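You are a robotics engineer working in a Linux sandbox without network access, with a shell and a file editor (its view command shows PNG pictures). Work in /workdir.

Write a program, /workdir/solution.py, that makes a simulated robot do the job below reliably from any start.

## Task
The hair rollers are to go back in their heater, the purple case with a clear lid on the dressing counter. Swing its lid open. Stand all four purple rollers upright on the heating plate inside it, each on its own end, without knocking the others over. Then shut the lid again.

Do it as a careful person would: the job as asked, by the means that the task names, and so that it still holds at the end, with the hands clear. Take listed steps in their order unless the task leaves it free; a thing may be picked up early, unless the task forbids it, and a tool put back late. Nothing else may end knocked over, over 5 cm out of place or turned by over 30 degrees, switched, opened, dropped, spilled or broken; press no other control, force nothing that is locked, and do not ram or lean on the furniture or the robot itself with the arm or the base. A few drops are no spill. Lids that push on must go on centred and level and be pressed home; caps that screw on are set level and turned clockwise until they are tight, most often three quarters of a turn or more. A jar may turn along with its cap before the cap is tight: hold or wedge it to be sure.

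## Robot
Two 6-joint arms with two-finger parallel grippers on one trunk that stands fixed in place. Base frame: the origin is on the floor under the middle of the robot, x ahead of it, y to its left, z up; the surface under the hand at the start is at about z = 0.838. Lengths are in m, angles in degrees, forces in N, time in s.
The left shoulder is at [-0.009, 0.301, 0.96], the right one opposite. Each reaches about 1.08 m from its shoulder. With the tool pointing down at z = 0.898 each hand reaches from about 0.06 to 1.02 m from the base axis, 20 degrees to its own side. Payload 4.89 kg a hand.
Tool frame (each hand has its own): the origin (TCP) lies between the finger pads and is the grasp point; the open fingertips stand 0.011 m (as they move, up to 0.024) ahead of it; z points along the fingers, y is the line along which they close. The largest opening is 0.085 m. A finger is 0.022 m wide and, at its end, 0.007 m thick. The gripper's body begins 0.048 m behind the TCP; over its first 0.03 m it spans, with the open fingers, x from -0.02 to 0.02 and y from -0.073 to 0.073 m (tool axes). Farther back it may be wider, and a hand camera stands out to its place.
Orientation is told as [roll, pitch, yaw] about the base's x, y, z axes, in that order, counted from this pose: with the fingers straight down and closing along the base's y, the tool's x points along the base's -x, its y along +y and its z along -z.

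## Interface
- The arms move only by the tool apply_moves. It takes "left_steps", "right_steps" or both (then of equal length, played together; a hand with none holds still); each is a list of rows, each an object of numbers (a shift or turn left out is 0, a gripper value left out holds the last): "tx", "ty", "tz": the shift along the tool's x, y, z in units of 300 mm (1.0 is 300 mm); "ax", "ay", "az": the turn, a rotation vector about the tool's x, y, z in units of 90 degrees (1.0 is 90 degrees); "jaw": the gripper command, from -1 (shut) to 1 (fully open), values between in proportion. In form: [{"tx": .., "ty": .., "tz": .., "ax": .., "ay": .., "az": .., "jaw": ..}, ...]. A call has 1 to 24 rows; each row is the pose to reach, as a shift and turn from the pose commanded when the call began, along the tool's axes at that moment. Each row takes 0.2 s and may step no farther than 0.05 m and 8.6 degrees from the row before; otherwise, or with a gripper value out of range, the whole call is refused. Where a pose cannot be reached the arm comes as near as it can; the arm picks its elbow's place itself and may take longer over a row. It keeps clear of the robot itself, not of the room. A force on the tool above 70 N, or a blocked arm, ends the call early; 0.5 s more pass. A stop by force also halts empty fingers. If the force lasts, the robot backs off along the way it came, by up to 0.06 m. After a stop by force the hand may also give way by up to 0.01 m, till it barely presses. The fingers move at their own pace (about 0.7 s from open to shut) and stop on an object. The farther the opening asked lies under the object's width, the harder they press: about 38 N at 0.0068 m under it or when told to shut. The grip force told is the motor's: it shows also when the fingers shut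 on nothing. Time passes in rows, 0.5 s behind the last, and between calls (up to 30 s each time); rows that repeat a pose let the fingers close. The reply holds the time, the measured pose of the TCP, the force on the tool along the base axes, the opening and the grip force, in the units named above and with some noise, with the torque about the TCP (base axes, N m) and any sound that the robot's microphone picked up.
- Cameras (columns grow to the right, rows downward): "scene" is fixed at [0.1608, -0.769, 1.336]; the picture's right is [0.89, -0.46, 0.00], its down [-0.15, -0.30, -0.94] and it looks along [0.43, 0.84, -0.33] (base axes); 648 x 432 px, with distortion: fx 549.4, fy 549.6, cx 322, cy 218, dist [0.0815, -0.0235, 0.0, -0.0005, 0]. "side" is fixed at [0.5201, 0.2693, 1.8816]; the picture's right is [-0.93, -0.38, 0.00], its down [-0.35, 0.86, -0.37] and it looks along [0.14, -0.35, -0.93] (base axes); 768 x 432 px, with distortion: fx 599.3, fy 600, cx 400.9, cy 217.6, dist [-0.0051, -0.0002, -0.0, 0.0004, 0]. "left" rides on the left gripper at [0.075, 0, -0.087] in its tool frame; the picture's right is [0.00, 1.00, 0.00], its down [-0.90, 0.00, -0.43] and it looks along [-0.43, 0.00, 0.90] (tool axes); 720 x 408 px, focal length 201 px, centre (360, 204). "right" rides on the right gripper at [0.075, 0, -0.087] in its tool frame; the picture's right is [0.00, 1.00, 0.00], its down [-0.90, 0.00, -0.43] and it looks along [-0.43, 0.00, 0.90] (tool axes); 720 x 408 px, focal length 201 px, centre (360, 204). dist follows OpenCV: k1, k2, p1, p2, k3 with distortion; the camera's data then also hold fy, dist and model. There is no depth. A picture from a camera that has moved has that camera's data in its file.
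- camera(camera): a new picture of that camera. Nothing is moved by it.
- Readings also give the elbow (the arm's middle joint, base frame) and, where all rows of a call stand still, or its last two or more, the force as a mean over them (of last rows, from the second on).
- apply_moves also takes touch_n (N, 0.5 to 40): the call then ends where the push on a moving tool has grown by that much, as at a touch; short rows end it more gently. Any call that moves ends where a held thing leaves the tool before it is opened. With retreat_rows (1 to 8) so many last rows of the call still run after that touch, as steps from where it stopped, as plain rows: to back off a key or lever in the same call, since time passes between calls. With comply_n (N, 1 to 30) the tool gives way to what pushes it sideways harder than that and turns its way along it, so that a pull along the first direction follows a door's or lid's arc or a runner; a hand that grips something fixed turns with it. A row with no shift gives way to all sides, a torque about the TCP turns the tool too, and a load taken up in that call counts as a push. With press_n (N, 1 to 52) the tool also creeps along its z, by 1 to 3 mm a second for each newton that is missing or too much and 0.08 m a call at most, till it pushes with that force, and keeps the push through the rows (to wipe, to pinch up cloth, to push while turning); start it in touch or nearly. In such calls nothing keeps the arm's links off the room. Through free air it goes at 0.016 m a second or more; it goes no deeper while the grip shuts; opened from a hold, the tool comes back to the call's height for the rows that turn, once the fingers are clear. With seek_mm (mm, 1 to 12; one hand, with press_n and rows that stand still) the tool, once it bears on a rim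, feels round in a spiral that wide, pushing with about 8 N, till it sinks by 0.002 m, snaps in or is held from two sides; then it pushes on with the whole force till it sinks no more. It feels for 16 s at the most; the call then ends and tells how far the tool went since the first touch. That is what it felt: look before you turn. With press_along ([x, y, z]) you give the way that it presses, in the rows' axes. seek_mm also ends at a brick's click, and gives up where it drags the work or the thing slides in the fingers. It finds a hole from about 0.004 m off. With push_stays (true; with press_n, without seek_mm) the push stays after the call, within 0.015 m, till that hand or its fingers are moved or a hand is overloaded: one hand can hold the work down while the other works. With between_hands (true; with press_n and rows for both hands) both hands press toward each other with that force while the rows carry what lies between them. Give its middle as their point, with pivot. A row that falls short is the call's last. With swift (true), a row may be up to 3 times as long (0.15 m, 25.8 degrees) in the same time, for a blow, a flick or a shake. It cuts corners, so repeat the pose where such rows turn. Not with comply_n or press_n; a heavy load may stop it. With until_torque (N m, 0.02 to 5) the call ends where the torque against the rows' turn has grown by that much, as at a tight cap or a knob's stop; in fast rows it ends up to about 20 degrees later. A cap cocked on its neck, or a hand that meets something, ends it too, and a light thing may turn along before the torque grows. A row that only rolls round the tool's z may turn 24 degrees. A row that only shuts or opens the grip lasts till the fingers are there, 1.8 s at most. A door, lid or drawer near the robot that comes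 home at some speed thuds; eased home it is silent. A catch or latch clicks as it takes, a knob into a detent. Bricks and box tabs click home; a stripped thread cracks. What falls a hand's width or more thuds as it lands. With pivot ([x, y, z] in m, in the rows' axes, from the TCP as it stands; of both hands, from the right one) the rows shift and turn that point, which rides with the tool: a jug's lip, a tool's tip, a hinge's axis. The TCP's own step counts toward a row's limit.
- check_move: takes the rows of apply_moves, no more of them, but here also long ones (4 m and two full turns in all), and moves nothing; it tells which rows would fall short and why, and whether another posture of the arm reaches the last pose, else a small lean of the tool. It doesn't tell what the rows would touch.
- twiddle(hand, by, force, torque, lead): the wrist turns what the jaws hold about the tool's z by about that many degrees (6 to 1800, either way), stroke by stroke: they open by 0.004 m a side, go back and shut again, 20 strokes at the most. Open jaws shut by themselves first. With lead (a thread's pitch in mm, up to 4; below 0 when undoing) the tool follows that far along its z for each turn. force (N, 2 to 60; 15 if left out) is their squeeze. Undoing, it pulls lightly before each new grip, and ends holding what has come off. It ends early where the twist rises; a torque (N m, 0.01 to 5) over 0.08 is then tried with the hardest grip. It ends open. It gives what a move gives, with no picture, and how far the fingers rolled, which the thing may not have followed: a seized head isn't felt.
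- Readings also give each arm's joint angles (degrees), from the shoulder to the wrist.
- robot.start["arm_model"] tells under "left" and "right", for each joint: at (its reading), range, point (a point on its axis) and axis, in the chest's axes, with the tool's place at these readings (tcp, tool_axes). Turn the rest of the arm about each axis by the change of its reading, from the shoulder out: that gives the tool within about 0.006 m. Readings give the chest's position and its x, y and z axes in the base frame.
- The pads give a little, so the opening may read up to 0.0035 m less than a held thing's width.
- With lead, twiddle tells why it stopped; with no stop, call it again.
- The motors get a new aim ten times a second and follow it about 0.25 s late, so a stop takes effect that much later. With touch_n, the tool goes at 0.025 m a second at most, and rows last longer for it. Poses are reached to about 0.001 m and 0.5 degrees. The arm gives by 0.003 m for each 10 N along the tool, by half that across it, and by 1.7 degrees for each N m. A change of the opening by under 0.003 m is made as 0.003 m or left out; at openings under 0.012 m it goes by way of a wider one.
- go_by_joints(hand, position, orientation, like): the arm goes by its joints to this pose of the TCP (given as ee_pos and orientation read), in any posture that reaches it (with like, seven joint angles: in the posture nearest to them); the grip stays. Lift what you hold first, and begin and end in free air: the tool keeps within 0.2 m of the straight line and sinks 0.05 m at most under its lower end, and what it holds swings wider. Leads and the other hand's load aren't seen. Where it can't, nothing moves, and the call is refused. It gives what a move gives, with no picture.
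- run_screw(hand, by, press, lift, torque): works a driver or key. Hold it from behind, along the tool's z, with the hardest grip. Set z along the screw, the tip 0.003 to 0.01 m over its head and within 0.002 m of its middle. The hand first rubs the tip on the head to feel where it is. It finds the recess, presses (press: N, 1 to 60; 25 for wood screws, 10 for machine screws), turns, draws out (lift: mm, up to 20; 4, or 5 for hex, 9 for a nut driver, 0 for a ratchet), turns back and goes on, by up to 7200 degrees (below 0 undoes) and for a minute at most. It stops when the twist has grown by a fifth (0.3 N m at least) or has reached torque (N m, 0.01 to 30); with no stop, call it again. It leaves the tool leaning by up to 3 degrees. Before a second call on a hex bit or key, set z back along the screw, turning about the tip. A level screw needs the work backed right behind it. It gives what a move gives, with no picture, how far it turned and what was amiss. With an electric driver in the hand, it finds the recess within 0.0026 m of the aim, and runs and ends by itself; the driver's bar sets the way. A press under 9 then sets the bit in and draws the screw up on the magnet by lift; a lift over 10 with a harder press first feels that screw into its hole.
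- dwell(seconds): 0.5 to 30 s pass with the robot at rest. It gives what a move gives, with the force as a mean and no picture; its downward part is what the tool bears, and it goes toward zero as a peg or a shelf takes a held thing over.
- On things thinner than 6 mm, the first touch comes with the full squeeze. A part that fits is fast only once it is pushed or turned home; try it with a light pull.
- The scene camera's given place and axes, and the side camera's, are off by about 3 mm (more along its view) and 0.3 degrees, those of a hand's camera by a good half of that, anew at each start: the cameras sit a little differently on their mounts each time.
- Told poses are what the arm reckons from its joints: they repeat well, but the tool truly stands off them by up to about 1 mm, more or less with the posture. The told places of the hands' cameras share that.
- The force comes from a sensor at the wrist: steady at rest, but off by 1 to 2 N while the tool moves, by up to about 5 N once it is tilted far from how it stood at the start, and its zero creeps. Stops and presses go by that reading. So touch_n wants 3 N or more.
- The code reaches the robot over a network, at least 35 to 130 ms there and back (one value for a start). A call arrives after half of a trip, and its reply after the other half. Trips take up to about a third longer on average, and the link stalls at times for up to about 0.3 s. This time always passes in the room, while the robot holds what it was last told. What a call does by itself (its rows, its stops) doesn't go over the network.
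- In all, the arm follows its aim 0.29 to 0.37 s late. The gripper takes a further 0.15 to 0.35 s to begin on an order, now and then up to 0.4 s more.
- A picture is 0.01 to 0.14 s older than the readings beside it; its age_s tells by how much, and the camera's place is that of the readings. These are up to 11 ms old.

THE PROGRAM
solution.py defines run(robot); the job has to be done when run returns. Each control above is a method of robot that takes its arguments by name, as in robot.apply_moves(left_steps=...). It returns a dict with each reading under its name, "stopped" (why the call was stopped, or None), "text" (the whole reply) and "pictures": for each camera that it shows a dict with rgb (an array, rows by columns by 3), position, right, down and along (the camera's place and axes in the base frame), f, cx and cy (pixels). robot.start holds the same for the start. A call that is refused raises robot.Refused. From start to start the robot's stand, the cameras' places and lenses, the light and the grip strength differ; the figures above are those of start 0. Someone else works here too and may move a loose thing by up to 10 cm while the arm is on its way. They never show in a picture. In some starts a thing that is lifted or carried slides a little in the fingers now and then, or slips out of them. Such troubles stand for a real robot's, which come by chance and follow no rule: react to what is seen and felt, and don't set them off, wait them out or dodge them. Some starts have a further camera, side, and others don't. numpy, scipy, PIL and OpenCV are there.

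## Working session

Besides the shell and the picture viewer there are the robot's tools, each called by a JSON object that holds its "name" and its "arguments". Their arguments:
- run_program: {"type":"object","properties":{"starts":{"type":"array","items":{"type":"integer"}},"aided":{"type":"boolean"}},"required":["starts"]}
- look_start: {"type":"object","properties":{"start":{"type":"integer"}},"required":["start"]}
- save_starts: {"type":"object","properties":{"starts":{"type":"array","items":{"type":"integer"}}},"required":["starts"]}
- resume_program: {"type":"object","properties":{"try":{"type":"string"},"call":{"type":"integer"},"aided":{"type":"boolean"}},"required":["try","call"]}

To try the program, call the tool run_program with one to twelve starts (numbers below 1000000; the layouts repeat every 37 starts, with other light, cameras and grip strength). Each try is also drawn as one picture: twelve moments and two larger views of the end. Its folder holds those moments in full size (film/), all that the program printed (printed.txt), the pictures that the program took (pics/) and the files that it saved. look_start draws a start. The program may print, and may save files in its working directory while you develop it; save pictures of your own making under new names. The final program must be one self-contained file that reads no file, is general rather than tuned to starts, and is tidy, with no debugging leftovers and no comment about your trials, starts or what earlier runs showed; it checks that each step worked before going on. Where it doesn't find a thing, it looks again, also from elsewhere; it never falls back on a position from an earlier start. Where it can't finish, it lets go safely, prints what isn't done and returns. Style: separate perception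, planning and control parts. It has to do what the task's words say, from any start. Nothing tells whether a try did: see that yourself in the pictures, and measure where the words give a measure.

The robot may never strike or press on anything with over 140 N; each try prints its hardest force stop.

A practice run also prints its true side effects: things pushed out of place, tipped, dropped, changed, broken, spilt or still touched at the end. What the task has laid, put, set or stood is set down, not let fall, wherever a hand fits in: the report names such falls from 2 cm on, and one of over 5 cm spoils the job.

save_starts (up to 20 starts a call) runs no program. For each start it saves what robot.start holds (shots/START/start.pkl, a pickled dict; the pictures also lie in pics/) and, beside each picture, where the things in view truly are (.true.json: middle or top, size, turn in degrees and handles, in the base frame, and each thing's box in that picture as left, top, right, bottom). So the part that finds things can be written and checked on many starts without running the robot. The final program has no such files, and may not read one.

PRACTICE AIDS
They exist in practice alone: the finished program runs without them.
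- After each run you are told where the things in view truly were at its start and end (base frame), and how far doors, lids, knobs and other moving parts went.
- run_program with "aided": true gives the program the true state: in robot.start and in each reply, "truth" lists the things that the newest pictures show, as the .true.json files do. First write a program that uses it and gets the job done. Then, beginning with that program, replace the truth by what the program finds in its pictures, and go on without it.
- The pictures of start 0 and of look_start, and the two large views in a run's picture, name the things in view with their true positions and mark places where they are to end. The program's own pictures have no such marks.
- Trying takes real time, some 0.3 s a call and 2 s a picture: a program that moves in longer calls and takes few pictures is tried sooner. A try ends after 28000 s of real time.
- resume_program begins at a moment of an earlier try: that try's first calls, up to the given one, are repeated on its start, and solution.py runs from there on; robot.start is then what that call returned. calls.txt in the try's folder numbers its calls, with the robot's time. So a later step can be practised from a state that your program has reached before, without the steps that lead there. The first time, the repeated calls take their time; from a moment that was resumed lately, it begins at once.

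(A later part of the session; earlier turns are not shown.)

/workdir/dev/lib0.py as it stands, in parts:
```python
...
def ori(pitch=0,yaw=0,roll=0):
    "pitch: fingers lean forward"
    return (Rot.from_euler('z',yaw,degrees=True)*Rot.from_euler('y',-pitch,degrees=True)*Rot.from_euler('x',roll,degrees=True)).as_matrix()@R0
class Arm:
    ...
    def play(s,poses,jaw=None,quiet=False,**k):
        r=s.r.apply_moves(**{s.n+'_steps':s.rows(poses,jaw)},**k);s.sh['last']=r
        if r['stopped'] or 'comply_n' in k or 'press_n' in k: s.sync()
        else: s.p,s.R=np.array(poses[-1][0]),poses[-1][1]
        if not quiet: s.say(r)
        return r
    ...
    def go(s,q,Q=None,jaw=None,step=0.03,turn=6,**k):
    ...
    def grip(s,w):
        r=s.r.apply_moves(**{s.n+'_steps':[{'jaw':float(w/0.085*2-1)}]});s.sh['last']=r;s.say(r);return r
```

View /workdir/v/c.png

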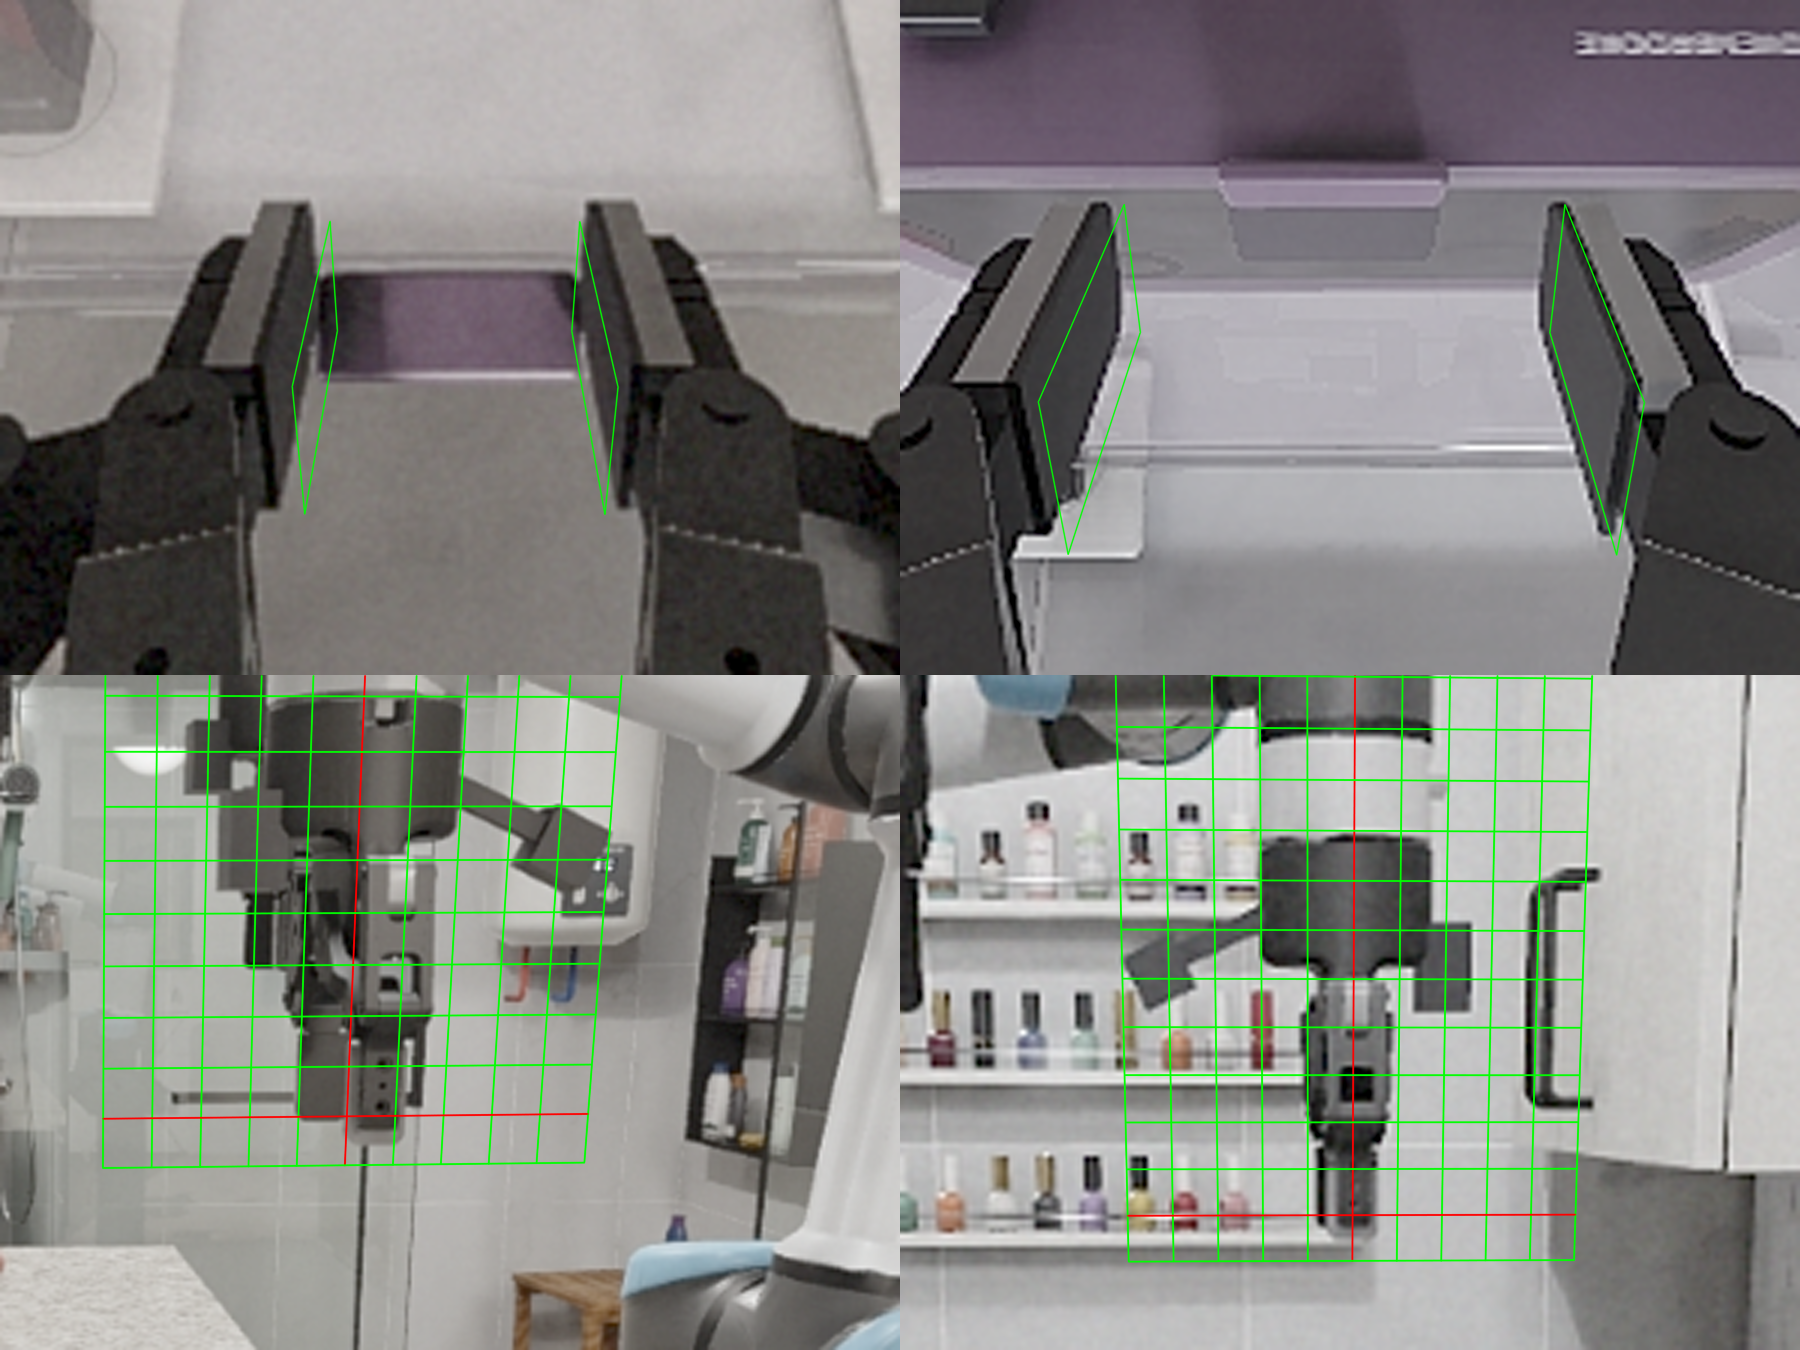

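View /workdir/v/d.png

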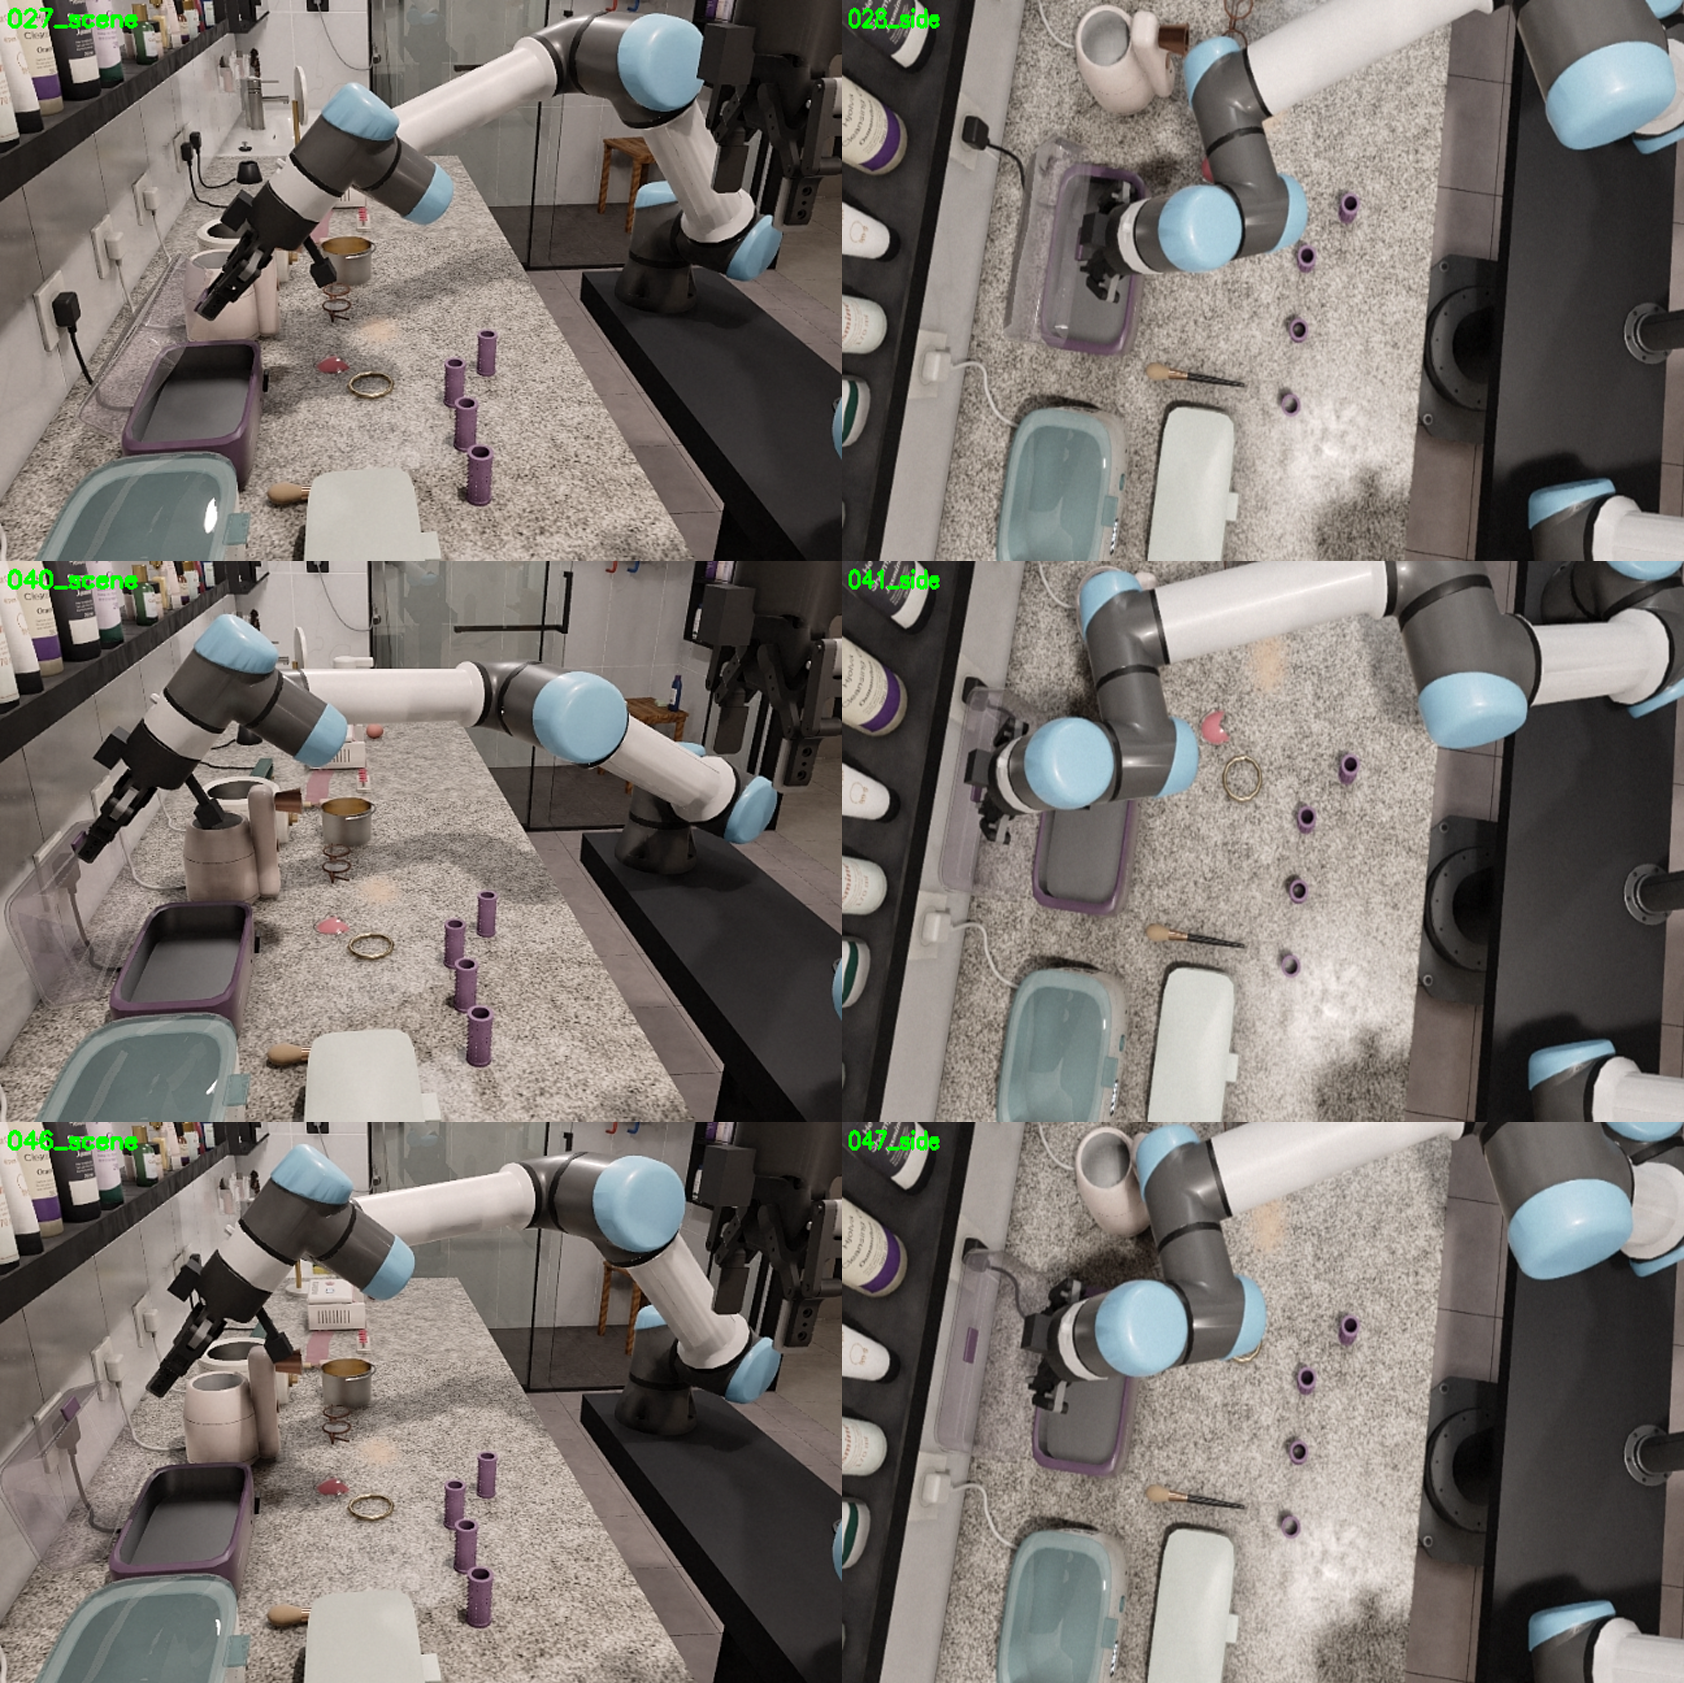

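```bash
cd /workdir; cat > dev/e3.py <<'E'
def run(robot):
    sh={'last':robot.start}
    L,R=Arm(robot,'left',sh),Arm(robot,'right',sh)
    T={'t':robot.start['truth']};log=[]
    def get(name): return [t for t in T['t'] if t['name']==name]
    H=np.array(get('heated roller set lid')[0]['pivot']);y=H[1]
    A,B=(R,L) if y<0 else (L,R);side=1 if A is R else -1
    def snap(n=None,tag=''):
        n=n or A.n
        r=robot.camera(camera=n);T['t']=r['truth']
        log.append((tag,n,r['pictures'][n],r['truth'],{k:v for k,v in sh['last'].items() if k not in('pictures','truth')}))
        print('   ',tag,n,'lid',[t['now'] for t in get('heated roller set lid')],[(t['centre'],t['yaw']) for t in get('heated roller set')],[(t['centre'],t['tilt']) for t in get('heated roller')]);return r
    B.go([0.5,y+side*0.36,1.22],ori(0,-side*30))
    A.go([0.62,y,1.12],ori(0));snap(tag='survey');snap(B.n,'survey')
    rollers=[np.array(t['centre']) for t in get('heated roller')]
    A.go([H[0]-0.14,y,1.05],ori(10));snap(tag='tabtop')
    def at(a,u):
        ph=45-10*a/105;Q=ori(ph)
        K=H+Rot.from_euler('y',a,degrees=True).apply([-0.160+u,0,0.004])
        return K-Q@np.array([-0.005,0,0.0218]),Q
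    p,Q=at(0,0.010)
    A.go(p-0.1*Q[:,2],Q,jaw=0.06);snap(tag='tabfar')
    A.go(p-0.03*Q[:,2],Q,jaw=0.06);snap(tag='tabnear')
    A.go(p,Q,step=0.02)
    A.grip(0.0);snap(tag='tabheld')
    a=0
    for b in [20,40,60,80,90,100]:
        r=A.play([at(x,0.010) for x in list(np.arange(a,b,4)[1:])+[b,b,b]]);a=b
        snap(tag=f'open{b}')
        if r['stopped']: break
    A.grip(0.06)
    A.go(A.p+[-0.07,0,0.02]);snap(tag='opened')
    A.go([H[0]-0.14,y,1.06],ori(5),jaw=0.085);snap(tag='well')
    C=np.array(get("roller set's heating plate")[0]['top'])
    Q=ori(20)
    slots=[C+[dx,dy,0] for dx,dy in [(0.024,-0.069),(0.024,0.023),(-0.024,-0.023),(-0.024,0.069)]]
    rollers.sort(key=lambda c:-c[0]*3+abs(c[1]-y))
    for c,s in zip(rollers,slots):
        A.go([c[0]-0.02,c[1],1.0],Q,jaw=0.06);snap(tag='above')
        t=min(get('heated roller'),key=lambda t:np.linalg.norm(np.array(t['centre'])-c));c=np.array(t['centre'])
        if t['tilt']>5: print('TIPPED');continue
        g=c+[0,0,0.012]-0.008*Q[:,2]
        A.go(g+[0,0,0.055],Q);snap(tag='pre')
        t=min(get('heated roller'),key=lambda t:np.linalg.norm(np.array(t['centre'])-c))
        if np.linalg.norm(np.array(t['centre'])-c)>0.003:
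            c=np.array(t['centre']);g=c+[0,0,0.012]-0.008*Q[:,2];A.go(g+[0,0,0.055],Q)
        A.go(g,Q,step=0.02);A.grip(0.0);snap(tag='held')
        d=s-[c[0],c[1],0.838]
        ok=True
        for w in [g+[0,0,0.095],np.r_[(g+d)[:2],g[2]+0.095],g+d+[0,0,0.015]]:
            r=A.go(w,Q,step=0.025);snap(tag='carry')
            if r['stopped']: ok=False;break
        if not ok:
            print('LOST');robot.dwell(seconds=2);snap(tag='lost');snap('scene','lost');snap(B.n,'lost');A.go(A.p+[0,0,0.06],jaw=0.085);snap(tag='lost');continue
        A.go(g+d-[0,0,0.01],Q,step=0.003,touch_n=3.5);snap(tag='down')
        A.grip(0.045)
        A.go(A.p+[-0.01,0,0.08],step=0.02);snap(tag='placed')
    A.go([H[0]-0.14,y,1.06],ori(5),jaw=0.085);snap(tag='well');snap(B.n,'well');snap('scene','well')
    H=np.array(get('heated roller set lid')[0]['pivot'])
    p,Q=at(104.6,0.008)
    A.go(p+[-0.08,0,0.02],Q,jaw=0.06);snap(tag='opentab')
    A.go(p+[-0.03,0,0.02],Q);snap(tag='opentab')
    A.go(p,Q,step=0.015);A.grip(0);snap(tag='tabheld')
    a=104.6
    for b in [90,70,50,30,10,3]:
        r=A.play([at(x,0.008) for x in list(np.arange(a,b,-4)[1:])+[b,b,b]]);a=b
        snap(tag=f'shut{b}')
        if r['stopped']: break
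    A.play([at(x,0.008) for x in np.arange(2,-4,-1)],touch_n=4);snap(tag='shut')
    A.grip(0.06)
    A.go(A.p-0.04*A.R[:,2]);snap(tag='tabnear')
    A.go([0.62,y,1.12],ori(0),jaw=0.085);snap(tag='end')
    pickle.dump(log,open('log.pkl','wb'))
E
cat dev/lib0.py dev/e3.py > solution.py
```

```text
(no output)
```

{"name": "run_program", "arguments": {"starts": [1,2,3,4], "aided": true}}

```text
start 1: the program ran to its end; ended at 132 s after 132 calls; force stops 0; side effects: none; picture: runs/005_start1/film.png
truly, at the start (base frame, m): heated roller set lid middle [0.849, 0.03, 0.952], turned to -0.0 degrees (shut 0.0, open 105.0); heated roller middle [0.515, 0.181, 0.87], turned -90.0 degrees; roller set's heating plate top [0.85, 0.03, 0.873], turned -90.0 degrees; heated roller middle [0.515, 0.081, 0.87], turned -90.0 degrees; heated roller middle [0.515, -0.019, 0.87], turned -90.0 degrees; heated roller middle [0.455, -0.099, 0.87], turned -90.0 degrees; steamer nozzle middle [0.746, -0.25, 1.003], turned to -0.0 degrees (shut 0.0, open 30.0); UV steriliser start button middle [0.593, 0.25, 0.868], slid to -0.0 (shut 0.0, open 0.002); UV steriliser lid middle [0.649, 0.32, 0.905], turned to -0.0 degrees (shut 0.0, open 105.0); silver bangle middle [0.63, -0.07, 0.842], turned -90.0 degrees; facial steamer power button middle [0.771, -0.25, 0.928], slid to -0.0 (shut 0.0, open 0.002); dental retainer middle [0.691, -0.136, 0.844], turned -70.0 degrees
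truly, at the end (base frame, m): heated roller set lid middle [0.842, 0.029, 0.952], turned to 0.1 degrees (shut 0.0, open 105.0); heated roller middle [0.82, 0.005, 0.905], turned -90.0 degrees; roller set's heating plate top [0.843, 0.029, 0.873], turned -90.0 degrees; heated roller middle [0.867, 0.052, 0.905], turned -91.0 degrees; heated roller middle [0.868, -0.04, 0.905], turned -90.0 degrees; heated roller middle [0.819, 0.097, 0.905], turned -90.0 degrees; silver bangle middle [0.63, -0.07, 0.842], turned -90.0 degrees; heated roller set switch middle [0.769, -0.047, 0.873], turned to -0.0 degrees (shut 0.0, open 14.0); make-up brush middle [0.674, 0.165, 0.849], turned -90.0 degrees; steamer nozzle middle [0.746, -0.25, 1.003], turned to -0.0 degrees (shut 0.0, open 30.0); dental retainer middle [0.691, -0.136, 0.844], turned -70.0 degrees; UV steriliser start button middle [0.593, 0.25, 0.868], slid to -0.0 (shut 0.0, open 0.002); heated roller set middle [0.843, 0.029, 0.875], turned -90.0 degrees; UV steriliser lid middle [0.649, 0.32, 0.905], turned to -0.0 degrees (shut 0.0, open 105.0); facial steamer power button middle [0.771, -0.25, 0.928], slid to -0.0 (shut 0.0, open 0.002); wax pot's bail middle [0.625, -0.48, 0.899], turned to -0.0 degrees (shut 0.0, open 180.0)
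truly, parts that move: heated roller set lid turns from 0 (shut) to 105 (open) degrees: -0 at the start, -0 to 100 on the way, 0.1 at the end; steamer nozzle turns from 0 (shut) to 30 (open) degrees: -0 at the start, -0 to -0 on the way, -0 at the end; UV steriliser start button slides from 0 (shut) to 2 (open) mm: -0 at the start, -0 to -0 on the way, -0 at the end; UV steriliser lid turns from 0 (shut) to 105 (open) degrees: -0 at the start, -0 to -0 on the way, -0 at the end; facial steamer power button slides from 0 (shut) to 2 (open) mm: -0 at the start, -0 to -0 on the way, -0 at the end; wax pot's bail turns from 0 (shut) to 180 (open) degrees: -0 at the start, -0 to -0 on the way, -0 at the end; heated roller set switch turns from 0 (shut) to 14 (open) degrees: -0 at the start, -0 to -0 on the way, -0 at the end; ultrasonic cleaner start button slides from 0 (shut) to 2 (open) mm: -0 at the start, -0 to -0 on the way, -0 at the end
.905], 0), ([0.865, 0.052, 0.905], 0), ([0.866, -0.04, 0.905], 0), ([0.817, 0.098, 0.905], 0)]
left t 122.3 [0.7731, 0.0296, 1.0103] [-0.2, -43.9, 0.3] F [-0.3, -1.7, 7.3] T [0.28, -0.61, 0.31] op 0.04 40.0 J [24.1, 34.4, 0.0, 84.9, 160.5, 106.5, 18.1] STOP None [] [29.5]
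    shut30 left lid [29.5] [([0.837, 0.029, 0.876], -90.0)] [([0.814, 0.006, 0.905], 0), ([0.861, 0.052, 0.905], 0), ([0.862, -0.04, 0.905], 0), ([0.813, 0.098, 0.905], 0)]
left t 124.4 [0.7522, 0.0288, 0.96] [-0.2, -45.0, 0.5] F [-4.7, -1.8, 5.8] T [0.02, -0.4, 0.06] op 0.04 39.6 J [25.1, 36.4, 0.0, 90.9, 169.4, 107.6, 18.7] STOP None [] [7.9]
    shut10 left lid [7.8] [([0.841, 0.029, 0.876], -90.0)] [([0.819, 0.005, 0.905], 0), ([0.865, 0.052, 0.905], 0), ([0.867, -0.04, 0.905], 0), ([0.817, 0.098, 0.905], 0)]
left t 125.9 [0.7493, 0.0292, 0.9404] [-0.3, -45.7, 0.5] F [-3.5, -1.1, 4.6] T [0.31, -0.31, 0.34] op 0.04 39.5 J [25.2, 38.0, 0.0, 92.4, 173.2, 107.8, 18.6] STOP None [] [0.3]
    shut3 left lid [0.3] [([0.842, 0.029, 0.876], -90.0)] [([0.819, 0.005, 0.905], 0), ([0.866, 0.052, 0.905], 0), ([0.867, -0.04, 0.905], 0), ([0.818, 0.098, 0.905], 0)]
left t 127.2 [0.7497, 0.0288, 0.9404] [-0.3, -45.6, 0.6] F [-2.5, -1.9, 2.2] T [0.2, 0.0, 0.4] op 0.04 39.7 J [25.2, 38.0, 0.0, 92.2, 172.9, 107.9, 18.7] STOP stopped in row 3 (left hand): the force on the tool changed by as much as was asked; the commanded pose now lies on the row's line, as far along as the tool got [] [0.3]
    shut left lid [0.3] [([0.842, 0.029, 0.876], -90.0)] [([0.82, 0.005, 0.905], 0), ([0.867, 0.052, 0.905], 0), ([0.868, -0.04, 0.905], 0), ([0.818, 0.097, 0.905], 0)]
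left t 128.6 [0.7511, 0.029, 0.9392] [0.0, -45.2, 0.4] F [-0.1, -1.9, 0.8] T [0.17, 0.07, 0.21] op 0.0605 0.0 J [25.2, 38.1, 0.0, 91.8, 172.1, 107.8, 18.6] STOP None [] [0.1]
left t 129.7 [0.7232, 0.0297, 0.9674] [0.1, -45.2, 0.3] F [0.7, -1.7, 0.4] T [0.16, 0.11, 0.19] op 0.0605 0.0 J [26.2, 33.2, 0.0, 95.3, 170.6, 108.6, 19.4] STOP None [] [0.1]
    tabnear left lid [0.1] [([0.843, 0.029, 0.875], -90.0)] [([0.82, 0.005, 0.905], 0), ([0.867, 0.052, 0.905], 0), ([0.868, -0.04, 0.905], 0), ([0.819, 0.097, 0.905], 0)]
left t 132.0 [0.6233, 0.0313, 1.1211] [0.0, 0.7, -0.3] F [0.2, 0.3, -0.1] T [-0.04, 0.03, 0.0] op 0.0851 0.0 J [23.2, 25.4, 0.0, 61.7, 86.4, 89.8, 23.0] STOP None [] [0.1]
    end left lid [0.1] [([0.843, 0.029, 0.875], -90.0)] [([0.82, 0.005, 0.905], 0), ([0.867, 0.052, 0.905], 0), ([0.868, -0.04, 0.905], 0), ([0.819, 0.097, 0.905], 0)]

start 2: the program ran to its end; ended at 137 s after 132 calls; force stops 0; side effects: none; picture: runs/005_start2/film.png
truly, at the start (base frame, m): heated roller set lid middle [0.849, -0.02, 0.952], turned to -0.0 degrees (shut 0.0, open 105.0); heated roller middle [0.515, 0.131, 0.87], turned -90.0 degrees; roller set's heating plate top [0.85, -0.02, 0.873], turned -90.0 degrees; heated roller middle [0.515, 0.031, 0.87], turned -90.0 degrees; heated roller middle [0.515, -0.069, 0.87], turned -90.0 degrees; heated roller middle [0.455, -0.149, 0.87], turned -90.0 degrees; steamer nozzle middle [0.746, -0.3, 1.003], turned to -0.0 degrees (shut 0.0, open 30.0); UV steriliser lid middle [0.649, 0.27, 0.905], turned to -0.0 degrees (shut 0.0, open 105.0); UV steriliser start button middle [0.593, 0.2, 0.868], slid to -0.0 (shut 0.0, open 0.002); silver bangle middle [0.63, -0.12, 0.842], turned -90.0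 degrees; UV steriliser middle [0.65, 0.27, 0.868], turned -90.0 degrees
truly, at the end (base frame, m): heated roller set lid middle [0.844, -0.02, 0.952], turned to 0.2 degrees (shut 0.0, open 105.0); heated roller middle [0.822, -0.044, 0.905], turned -89.0 degrees; roller set's heating plate top [0.845, -0.02, 0.873], turned -90.0 degrees; heated roller middle [0.87, 0.002, 0.905], turned -90.0 degrees; heated roller middle [0.87, -0.09, 0.905], turned -90.0 degrees; heated roller middle [0.822, 0.048, 0.905], turned -89.0 degrees; silver bangle middle [0.63, -0.12, 0.842], turned -90.0 degrees; heated roller set switch middle [0.771, -0.095, 0.873], turned to -0.0 degrees (shut 0.0, open 14.0); make-up brush middle [0.674, 0.115, 0.849], turned -90.0 degrees; steamer nozzle middle [0.746, -0.3, 1.003], turned to -0.0 degrees (shut 0.0, open 30.0); dental retainer middle [0.691, -0.186, 0.844], turned -70.0 degrees; UV steriliser start button middle [0.593, 0.2, 0.868], slid to -0.0 (shut 0.0, open 0.002); heated roller set middle [0.845, -0.02, 0.875], turned -90.0 degrees; UV steriliser lid middle [0.649, 0.27, 0.905], turned to -0.0 degrees (shut 0.0, open 105.0); facial steamer power button middle [0.771, -0.3, 0.928], slid to -0.0 (shut 0.0, open 0.002); foot cream tube middle [0.964, 0.038, 1.319], turned -91.0 degrees
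truly, parts that move: heated roller set lid turns from 0 (shut) to 105 (open) degrees: -0 at the start, -0 to 99.5 on the way, 0.2 at the end; steamer nozzle turns from 0 (shut) to 30 (open) degrees: -0 at the start, -0 to -0 on the way, -0 at the end; UV steriliser lid turns from 0 (shut) to 105 (open) degrees: -0 at the start, -0 to -0 on the way, -0 at the end; UV steriliser start button slides from 0 (shut) to 2 (open) mm: -0 at the start, -0 to -0 on the way, -0 at the end; ultrasonic cleaner lid turns from 0 (shut) to 105 (open) degrees: -0 at the start, -0 to -0 on the way, -0 at the end; ultrasonic cleaner start button slides from 0 (shut) to 2 (open) mm: -0 at the start, -0 to -0 on the way, -0 at the end; heated roller set switch turns from 0 (shut) to 14 (open) degrees: -0 at the start, -0 to -0 on the way, -0 at the end; facial steamer power button slides from 0 (shut) to 2 (open) mm: -0 at the start, -0 to -0 on the way, -0 at the end
63, -0.092, 0.905], 0), ([0.815, 0.046, 0.905], 0)]
right t 127.2 [0.7725, -0.0209, 1.0141] [0.0, -43.8, -0.2] F [-5.6, -3.2, 11.1] T [0.07, -0.69, -0.18] op 0.0399 45.4 J [24.8, 34.8, 0.0, 83.5, 159.3, 107.1, 18.7] STOP None [] [30.1]
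    shut30 right lid [30.1] [([0.835, -0.021, 0.876], -90.0)] [([0.811, -0.045, 0.905], 0), ([0.86, 0.001, 0.905], 0), ([0.859, -0.091, 0.905], 0), ([0.812, 0.047, 0.905], 0)]
right t 129.4 [0.7523, -0.0198, 0.9609] [0.1, -45.2, -0.1] F [-5.1, -0.4, 5.9] T [-0.03, -0.58, -0.05] op 0.0399 44.7 J [25.8, 36.9, 0.0, 90.0, 169.2, 108.0, 18.9] STOP None [] [7.0]
    shut10 right lid [7.0] [([0.843, -0.02, 0.876], -90.0)] [([0.819, -0.044, 0.905], 0), ([0.868, 0.002, 0.905], 0), ([0.867, -0.09, 0.905], 0), ([0.819, 0.048, 0.905], 0)]
right t 131.1 [0.75, -0.02, 0.9427] [0.0, -45.6, 0.0] F [-4.4, 0.6, 8.4] T [-0.39, -0.28, -0.56] op 0.0399 42.6 J [25.9, 38.4, 0.0, 91.1, 171.9, 108.2, 18.8] STOP None [] [-0.0]
    shut3 right lid [-0.0] [([0.844, -0.02, 0.876], -90.0)] [([0.821, -0.044, 0.905], 0), ([0.869, 0.002, 0.905], 0), ([0.869, -0.09, 0.905], 0), ([0.821, 0.048, 0.905], 0)]
right t 132.3 [0.7501, -0.02, 0.9428] [0.0, -45.7, 0.0] F [-1.3, 2.2, 0.9] T [-0.31, -0.02, -0.33] op 0.0399 42.9 J [25.9, 38.3, 0.0, 91.1, 172.1, 108.2, 18.8] STOP stopped in row 3 (right hand): the force on the tool changed by as much as was asked; the commanded pose now lies on the row's line, as far along as the tool got [] [0.1]
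    shut right lid [0.1] [([0.845, -0.02, 0.876], -90.0)] [([0.821, -0.044, 0.905], 0), ([0.869, 0.002, 0.905], 0), ([0.869, -0.09, 0.905], 0), ([0.821, 0.048, 0.905], 0)]
right t 133.7 [0.7518, -0.0209, 0.9419] [-0.2, -44.9, 0.2] F [0.6, 0.4, 0.6] T [-0.05, 0.1, -0.04] op 0.06 0.0 J [25.7, 38.4, 0.0, 90.7, 171.0, 107.9, 18.7] STOP None [] [0.2]
right t 134.8 [0.7239, -0.021, 0.9701] [-0.2, -45.0, 0.2] F [0.6, 0.5, 0.5] T [-0.05, 0.08, -0.05] op 0.06 0.0 J [26.8, 33.5, 0.0, 94.1, 169.3, 108.7, 19.5] STOP None [] [0.2]
    tabnear right lid [0.2] [([0.845, -0.02, 0.875], -90.0)] [([0.822, -0.044, 0.905], 0), ([0.87, 0.002, 0.905], 0), ([0.87, -0.09, 0.905], 0), ([0.822, 0.048, 0.905], 0)]
right t 137.2 [0.6246, -0.0209, 1.1218] [0.0, 0.8, -0.1] F [-0.5, 0.4, -0.4] T [-0.06, -0.08, 0.02] op 0.0847 0.2 J [24.0, 26.5, 0.0, 59.8, 85.6, 89.6, 24.0] STOP None [] [0.2]
    end right lid [0.2] [([0.845, -0.02, 0.875], -90.0)] [([0.822, -0.044, 0.905], 0), ([0.87, 0.002, 0.905], 0), ([0.87, -0.09, 0.905], 0), ([0.822, 0.048, 0.905], 0)]

start 3: the program ran to its end; ended at 133 s after 132 calls; force stops 0; side effects: none; picture: runs/005_start3/film.png
truly, at the start (base frame, m): heated roller set lid middle [0.799, -0.02, 0.952], turned to -0.0 degrees (shut 0.0, open 105.0); heated roller middle [0.465, 0.131, 0.87], turned -90.0 degrees; roller set's heating plate top [0.8, -0.02, 0.873], turned -90.0 degrees; heated roller middle [0.465, 0.031, 0.87], turned -90.0 degrees; heated roller middle [0.465, -0.069, 0.87], turned -90.0 degrees; heated roller middle [0.405, -0.149, 0.87], turned -90.0 degrees; steamer nozzle middle [0.696, -0.3, 1.003], turned to -0.0 degrees (shut 0.0, open 30.0); facial steamer power button middle [0.72, -0.3, 0.928], slid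 to -0.0 (shut 0.0, open 0.002); dental retainer middle [0.641, -0.186, 0.844], turned -70.0 degrees; silver bangle middle [0.58, -0.12, 0.842], turned -90.0 degrees; spectacles middle [0.63, -0.4, 0.848], turned -90.0 degrees; wax pot's bail middle [0.575, -0.53, 0.899], turned to -0.0 degrees (shut 0.0, open 180.0); facial steamer middle [0.795, -0.3, 0.933], turned -90.0 degrees; heated roller set switch middle [0.726, -0.095, 0.873], turned to -0.0 degrees (shut 0.0, open 14.0); styling mousse can middle [0.914, -0.232, 1.337], turned -79.0 degrees
truly, at the end (base frame, m): heated roller set lid middle [0.793, -0.019, 0.952], turned to 0.0 degrees (shut 0.0, open 105.0); heated roller middle [0.771, -0.042, 0.905], turned -90.0 degrees; roller set's heating plate top [0.794, -0.019, 0.873], turned -90.0 degrees; heated roller middle [0.818, 0.003, 0.905], turned -90.0 degrees; heated roller middle [0.818, -0.088, 0.905], turned -90.0 degrees; heated roller middle [0.771, 0.05, 0.905], turned -90.0 degrees; heated roller set switch middle [0.719, -0.094, 0.873], turned to -0.0 degrees (shut 0.0, open 14.0); silver bangle middle [0.58, -0.12, 0.842], turned -90.0 degrees; make-up brush middle [0.624, 0.115, 0.849], turned -90.0 degrees; heated roller set middle [0.794, -0.019, 0.875], turned -90.0 degrees; steamer nozzle middle [0.696, -0.3, 1.003], turned to -0.0 degrees (shut 0.0, open 30.0); dental retainer middle [0.641, -0.186, 0.844], turned -70.0 degrees; UV steriliser lid middle [0.599, 0.27, 0.905], turned to -0.0 degrees (shut 0.0, open 105.0); UV steriliser start button middle [0.544, 0.2, 0.868], slid to -0.0 (shut 0.0, open 0.002); foot cream tube middle [0.914, 0.038, 1.319], turned -91.0 degrees; facial steamer power button middle [0.72, -0.3, 0.928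], slid to -0.0 (shut 0.0, open 0.002)
truly, parts that move: heated roller set lid turns from 0 (shut) to 105 (open) degrees: -0 at the start, -0 to 99.9 on the way, 0 at the end; steamer nozzle turns from 0 (shut) to 30 (open) degrees: -0 at the start, -0 to -0 on the way, -0 at the end; facial steamer power button slides from 0 (shut) to 2 (open) mm: -0 at the start, -0 to -0 on the way, -0 at the end; wax pot's bail turns from 0 (shut) to 180 (open) degrees: -0 at the start, -0 to -0 on the way, -0 at the end; heated roller set switch turns from 0 (shut) to 14 (open) degrees: -0 at the start, -0 to -0 on the way, -0 at the end; UV steriliser lid turns from 0 (shut) to 105 (open) degrees: -0 at the start, -0 to -0 on the way, -0 at the end; UV steriliser start button slides from 0 (shut) to 2 (open) mm: -0 at the start, -0 to -0 on the way, -0 at the end; ultrasonic cleaner lid turns from 0 (shut) to 105 (open) degrees: -0 at the start, -0 to -0 on the way, -0 at the end
905], 0), ([0.765, 0.049, 0.905], 0)]
right t 123.1 [0.7217, -0.0198, 1.0112] [0.2, -43.3, -0.1] F [-6.7, -2.8, 6.6] T [-0.26, -0.72, -0.03] op 0.04 30.5 J [26.7, 30.0, 0.0, 91.6, 161.8, 107.9, 20.2] STOP None [] [28.5]
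    shut30 right lid [28.5] [([0.786, -0.02, 0.876], -90.0)] [([0.763, -0.043, 0.905], 0), ([0.811, 0.003, 0.905], 0), ([0.81, -0.089, 0.905], 0), ([0.764, 0.049, 0.905], 0)]
right t 125.2 [0.7023, -0.0192, 0.9597] [0.1, -45.0, -0.1] F [-5.2, -0.6, 3.1] T [-0.07, -0.65, 0.02] op 0.04 30.5 J [27.9, 32.7, 0.0, 97.5, 171.6, 109.3, 20.6] STOP None [] [6.4]
    shut10 right lid [6.4] [([0.793, -0.019, 0.876], -90.0)] [([0.77, -0.042, 0.905], 0), ([0.817, 0.003, 0.905], 0), ([0.817, -0.088, 0.905], 0), ([0.77, 0.05, 0.905], 0)]
right t 126.7 [0.6998, -0.0193, 0.9429] [0.0, -45.4, -0.1] F [-4.8, -1.2, 6.8] T [0.33, -0.65, 0.62] op 0.0396 29.0 J [28.0, 34.1, 0.0, 98.5, 174.4, 109.5, 20.5] STOP None [] [-0.0]
    shut3 right lid [-0.0] [([0.794, -0.019, 0.876], -90.0)] [([0.771, -0.042, 0.905], 0), ([0.818, 0.003, 0.905], 0), ([0.818, -0.088, 0.905], 0), ([0.771, 0.05, 0.905], 0)]
right t 127.9 [0.6997, -0.0193, 0.9429] [0.1, -45.5, -0.1] F [-3.3, -0.6, -1.1] T [-0.03, -0.29, -0.1] op 0.0396 28.6 J [28.0, 34.1, 0.0, 98.6, 174.7, 109.5, 20.5] STOP stopped in row 3 (right hand): the force on the tool changed by as much as was asked; the commanded pose now lies on the row's line, as far along as the tool got [] [0.0]
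    shut right lid [0.0] [([0.794, -0.019, 0.876], -90.0)] [([0.771, -0.042, 0.905], 0), ([0.818, 0.003, 0.905], 0), ([0.818, -0.088, 0.905], 0), ([0.771, 0.05, 0.905], 0)]
right t 129.8 [0.6998, -0.0194, 0.9431] [0.1, -45.5, -0.1] F [-0.9, -0.7, -1.9] T [0.0, -0.3, 0.09] op 0.0596 0.1 J [28.0, 34.1, 0.0, 98.7, 174.7, 109.5, 20.5] STOP None [] [0.0]
right t 130.9 [0.6735, -0.0202, 0.9708] [-0.2, -45.1, 0.2] F [-0.3, 0.1, -1.6] T [-0.08, -0.23, 0.01] op 0.0596 0.0 J [29.2, 29.3, 0.0, 101.3, 171.8, 110.2, 21.4] STOP None [] [0.0]
    tabnear right lid [0.0] [([0.794, -0.019, 0.875], -90.0)] [([0.771, -0.042, 0.905], 0), ([0.818, 0.003, 0.905], 0), ([0.818, -0.088, 0.905], 0), ([0.771, 0.05, 0.905], 0)]
right t 133.4 [0.624, -0.021, 1.1204] [-0.1, 0.4, -0.1] F [0.2, -0.9, -0.1] T [0.15, 0.01, 0.0] op 0.0851 0.0 J [24.1, 26.2, 0.0, 60.6, 86.4, 89.9, 24.2] STOP None [] [0.0]
    end right lid [0.0] [([0.794, -0.019, 0.875], -90.0)] [([0.771, -0.042, 0.905], 0), ([0.818, 0.003, 0.905], 0), ([0.818, -0.088, 0.905], 0), ([0.771, 0.05, 0.905], 0)]

start 4: the program ran to its end; ended at 142 s after 132 calls; force stops 0; side effects: none; picture: runs/005_start4/film.png
truly, at the start (base frame, m): heated roller set lid middle [0.849, -0.07, 0.952], turned to -0.0 degrees (shut 0.0, open 105.0); heated roller middle [0.515, 0.081, 0.87], turned -90.0 degrees; roller set's heating plate top [0.85, -0.07, 0.873], turned -90.0 degrees; heated roller middle [0.515, -0.019, 0.87], turned -90.0 degrees; heated roller middle [0.515, -0.119, 0.87], turned -90.0 degrees; heated roller middle [0.455, -0.199, 0.87], turned -90.0 degrees; steamer nozzle middle [0.746, -0.35, 1.003], turned to -0.0 degrees (shut 0.0, open 30.0); silver bangle middle [0.63, -0.17, 0.842],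 turned -90.0 degrees
truly, at the end (base frame, m): heated roller set lid middle [0.843, -0.07, 0.952], turned to 0.3 degrees (shut 0.0, open 105.0); heated roller middle [0.822, -0.092, 0.905], turned -90.0 degrees; roller set's heating plate top [0.844, -0.07, 0.873], turned -90.0 degrees; heated roller middle [0.868, -0.047, 0.905], turned -90.0 degrees; heated roller middle [0.869, -0.138, 0.905], turned -90.0 degrees; heated roller middle [0.821, -0.001, 0.905], turned -90.0 degrees; silver bangle middle [0.63, -0.17, 0.842], turned -90.0 degrees; heated roller set switch middle [0.77, -0.145, 0.873], turned to -0.0 degrees (shut 0.0, open 14.0); make-up brush middle [0.674, 0.065, 0.849], turned -90.0 degrees; steamer nozzle middle [0.746, -0.35, 1.003], turned to -0.0 degrees (shut 0.0, open 30.0); dental retainer middle [0.691, -0.236, 0.844], turned -70.0 degrees; UV steriliser start button middle [0.593, 0.15, 0.868], slid to -0.0 (shut 0.0, open 0.002); heated roller set middle [0.844, -0.07, 0.875], turned -90.0 degrees; UV steriliser lid middle [0.649, 0.22, 0.905], turned to -0.0 degrees (shut 0.0, open 105.0); facial steamer power button middle [0.771, -0.35, 0.928], slid to -0.0 (shut 0.0, open 0.002); UV steriliser middle [0.65, 0.22, 0.868], turned -90.0 degrees
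truly, parts that move: heated roller set lid turns from 0 (shut) to 105 (open) degrees: -0 at the start, -0 to 100.2 on the way, 0.3 at the end; steamer nozzle turns from 0 (shut) to 30 (open) degrees: -0 at the start, -0 to -0 on the way, -0 at the end; UV steriliser lid turns from 0 (shut) to 105 (open) degrees: -0 at the start, -0 to -0 on the way, -0 at the end; UV steriliser start button slides from 0 (shut) to 2 (open) mm: -0 at the start, -0 to -0 on the way, -0 at the end; ultrasonic cleaner lid turns from 0 (shut) to 105 (open) degrees: -0 at the start, -0 to -0 on the way, -0 at the end; ultrasonic cleaner start button slides from 0 (shut) to 2 (open) mm: -0 at the start, -0 to -0 on the way, -0 at the end; heated roller set switch turns from 0 (shut) to 14 (open) degrees: -0 at the start, -0 to -0 on the way, -0 at the end; facial steamer power button slides from 0 (shut) to 2 (open) mm: -0 at the start, -0 to -0 on the way, -0 at the end
0.905], 0), ([0.816, -0.001, 0.905], 0)]
right t 131.2 [0.772, -0.07, 1.0124] [0.0, -43.0, -0.1] F [-4.5, -0.4, 7.7] T [-0.11, -0.17, -0.15] op 0.04 24.1 J [20.7, 31.6, 0.0, 88.9, 161.6, 104.1, 15.6] STOP None [] [29.1]
    shut30 right lid [29.1] [([0.836, -0.07, 0.876], -90.0)] [([0.814, -0.093, 0.905], 0), ([0.86, -0.047, 0.905], 0), ([0.86, -0.139, 0.905], 0), ([0.812, -0.001, 0.905], 0)]
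right t 133.5 [0.7518, -0.0693, 0.9601] [-0.1, -44.6, -0.1] F [-4.7, 1.4, 5.1] T [-0.3, -0.2, -0.18] op 0.04 23.7 J [21.6, 34.0, 0.0, 95.2, 171.6, 105.2, 15.9] STOP None [] [6.6]
    shut10 right lid [6.6] [([0.842, -0.07, 0.876], -90.0)] [([0.82, -0.092, 0.905], 0), ([0.866, -0.047, 0.905], 0), ([0.866, -0.138, 0.905], 0), ([0.819, -0.001, 0.905], 0)]
right t 135.2 [0.7495, -0.0695, 0.9427] [0.0, -45.1, -0.1] F [-2.9, 1.4, 8.7] T [-0.52, 0.03, -0.27] op 0.0396 22.6 J [21.7, 35.4, 0.0, 96.4, 174.7, 105.2, 15.8] STOP None [] [-0.0]
    shut3 right lid [-0.0] [([0.843, -0.07, 0.876], -90.0)] [([0.821, -0.092, 0.905], 0), ([0.867, -0.047, 0.905], 0), ([0.868, -0.138, 0.905], 0), ([0.82, -0.001, 0.905], 0)]
right t 136.4 [0.7496, -0.0695, 0.9431] [0.1, -44.8, -0.1] F [-1.1, 0.3, 1.6] T [0.22, 0.31, 0.01] op 0.0396 22.7 J [21.7, 35.2, 0.0, 96.3, 174.3, 105.1, 15.8] STOP stopped in row 2 (right hand): the force on the tool changed by as much as was asked; the commanded pose now lies on the row's line, as far along as the tool got [] [0.2]
    shut right lid [0.1] [([0.843, -0.07, 0.876], -90.0)] [([0.822, -0.092, 0.905], 0), ([0.868, -0.047, 0.905], 0), ([0.868, -0.138, 0.905], 0), ([0.82, -0.001, 0.905], 0)]
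right t 137.9 [0.7515, -0.0706, 0.9429] [-0.2, -44.4, 0.1] F [0.6, 1.1, 0.9] T [-0.16, 0.22, -0.13] op 0.0599 0.0 J [21.5, 35.3, 0.0, 96.0, 173.6, 105.0, 15.7] STOP None [] [0.3]
right t 139.0 [0.7234, -0.0703, 0.9703] [-0.1, -44.4, 0.1] F [0.5, 1.0, 0.8] T [-0.15, 0.2, -0.12] op 0.0599 0.1 J [22.5, 30.4, 0.0, 99.3, 171.8, 105.7, 16.5] STOP None [] [0.3]
    tabnear right lid [0.3] [([0.844, -0.07, 0.875], -90.0)] [([0.822, -0.092, 0.905], 0), ([0.868, -0.047, 0.905], 0), ([0.869, -0.138, 0.905], 0), ([0.821, -0.001, 0.905], 0)]
right t 141.5 [0.6221, -0.0698, 1.1192] [-0.1, 0.0, -0.1] F [0.4, 0.0, 0.3] T [0.0, 0.06, 0.0] op 0.0851 0.0 J [20.3, 21.7, 0.0, 67.4, 89.0, 90.1, 20.4] STOP None [] [0.3]
    end right lid [0.3] [([0.844, -0.07, 0.875], -90.0)] [([0.822, -0.092, 0.905], 0), ([0.868, -0.047, 0.905], 0), ([0.869, -0.138, 0.905], 0), ([0.821, -0.001, 0.905], 0)]
```

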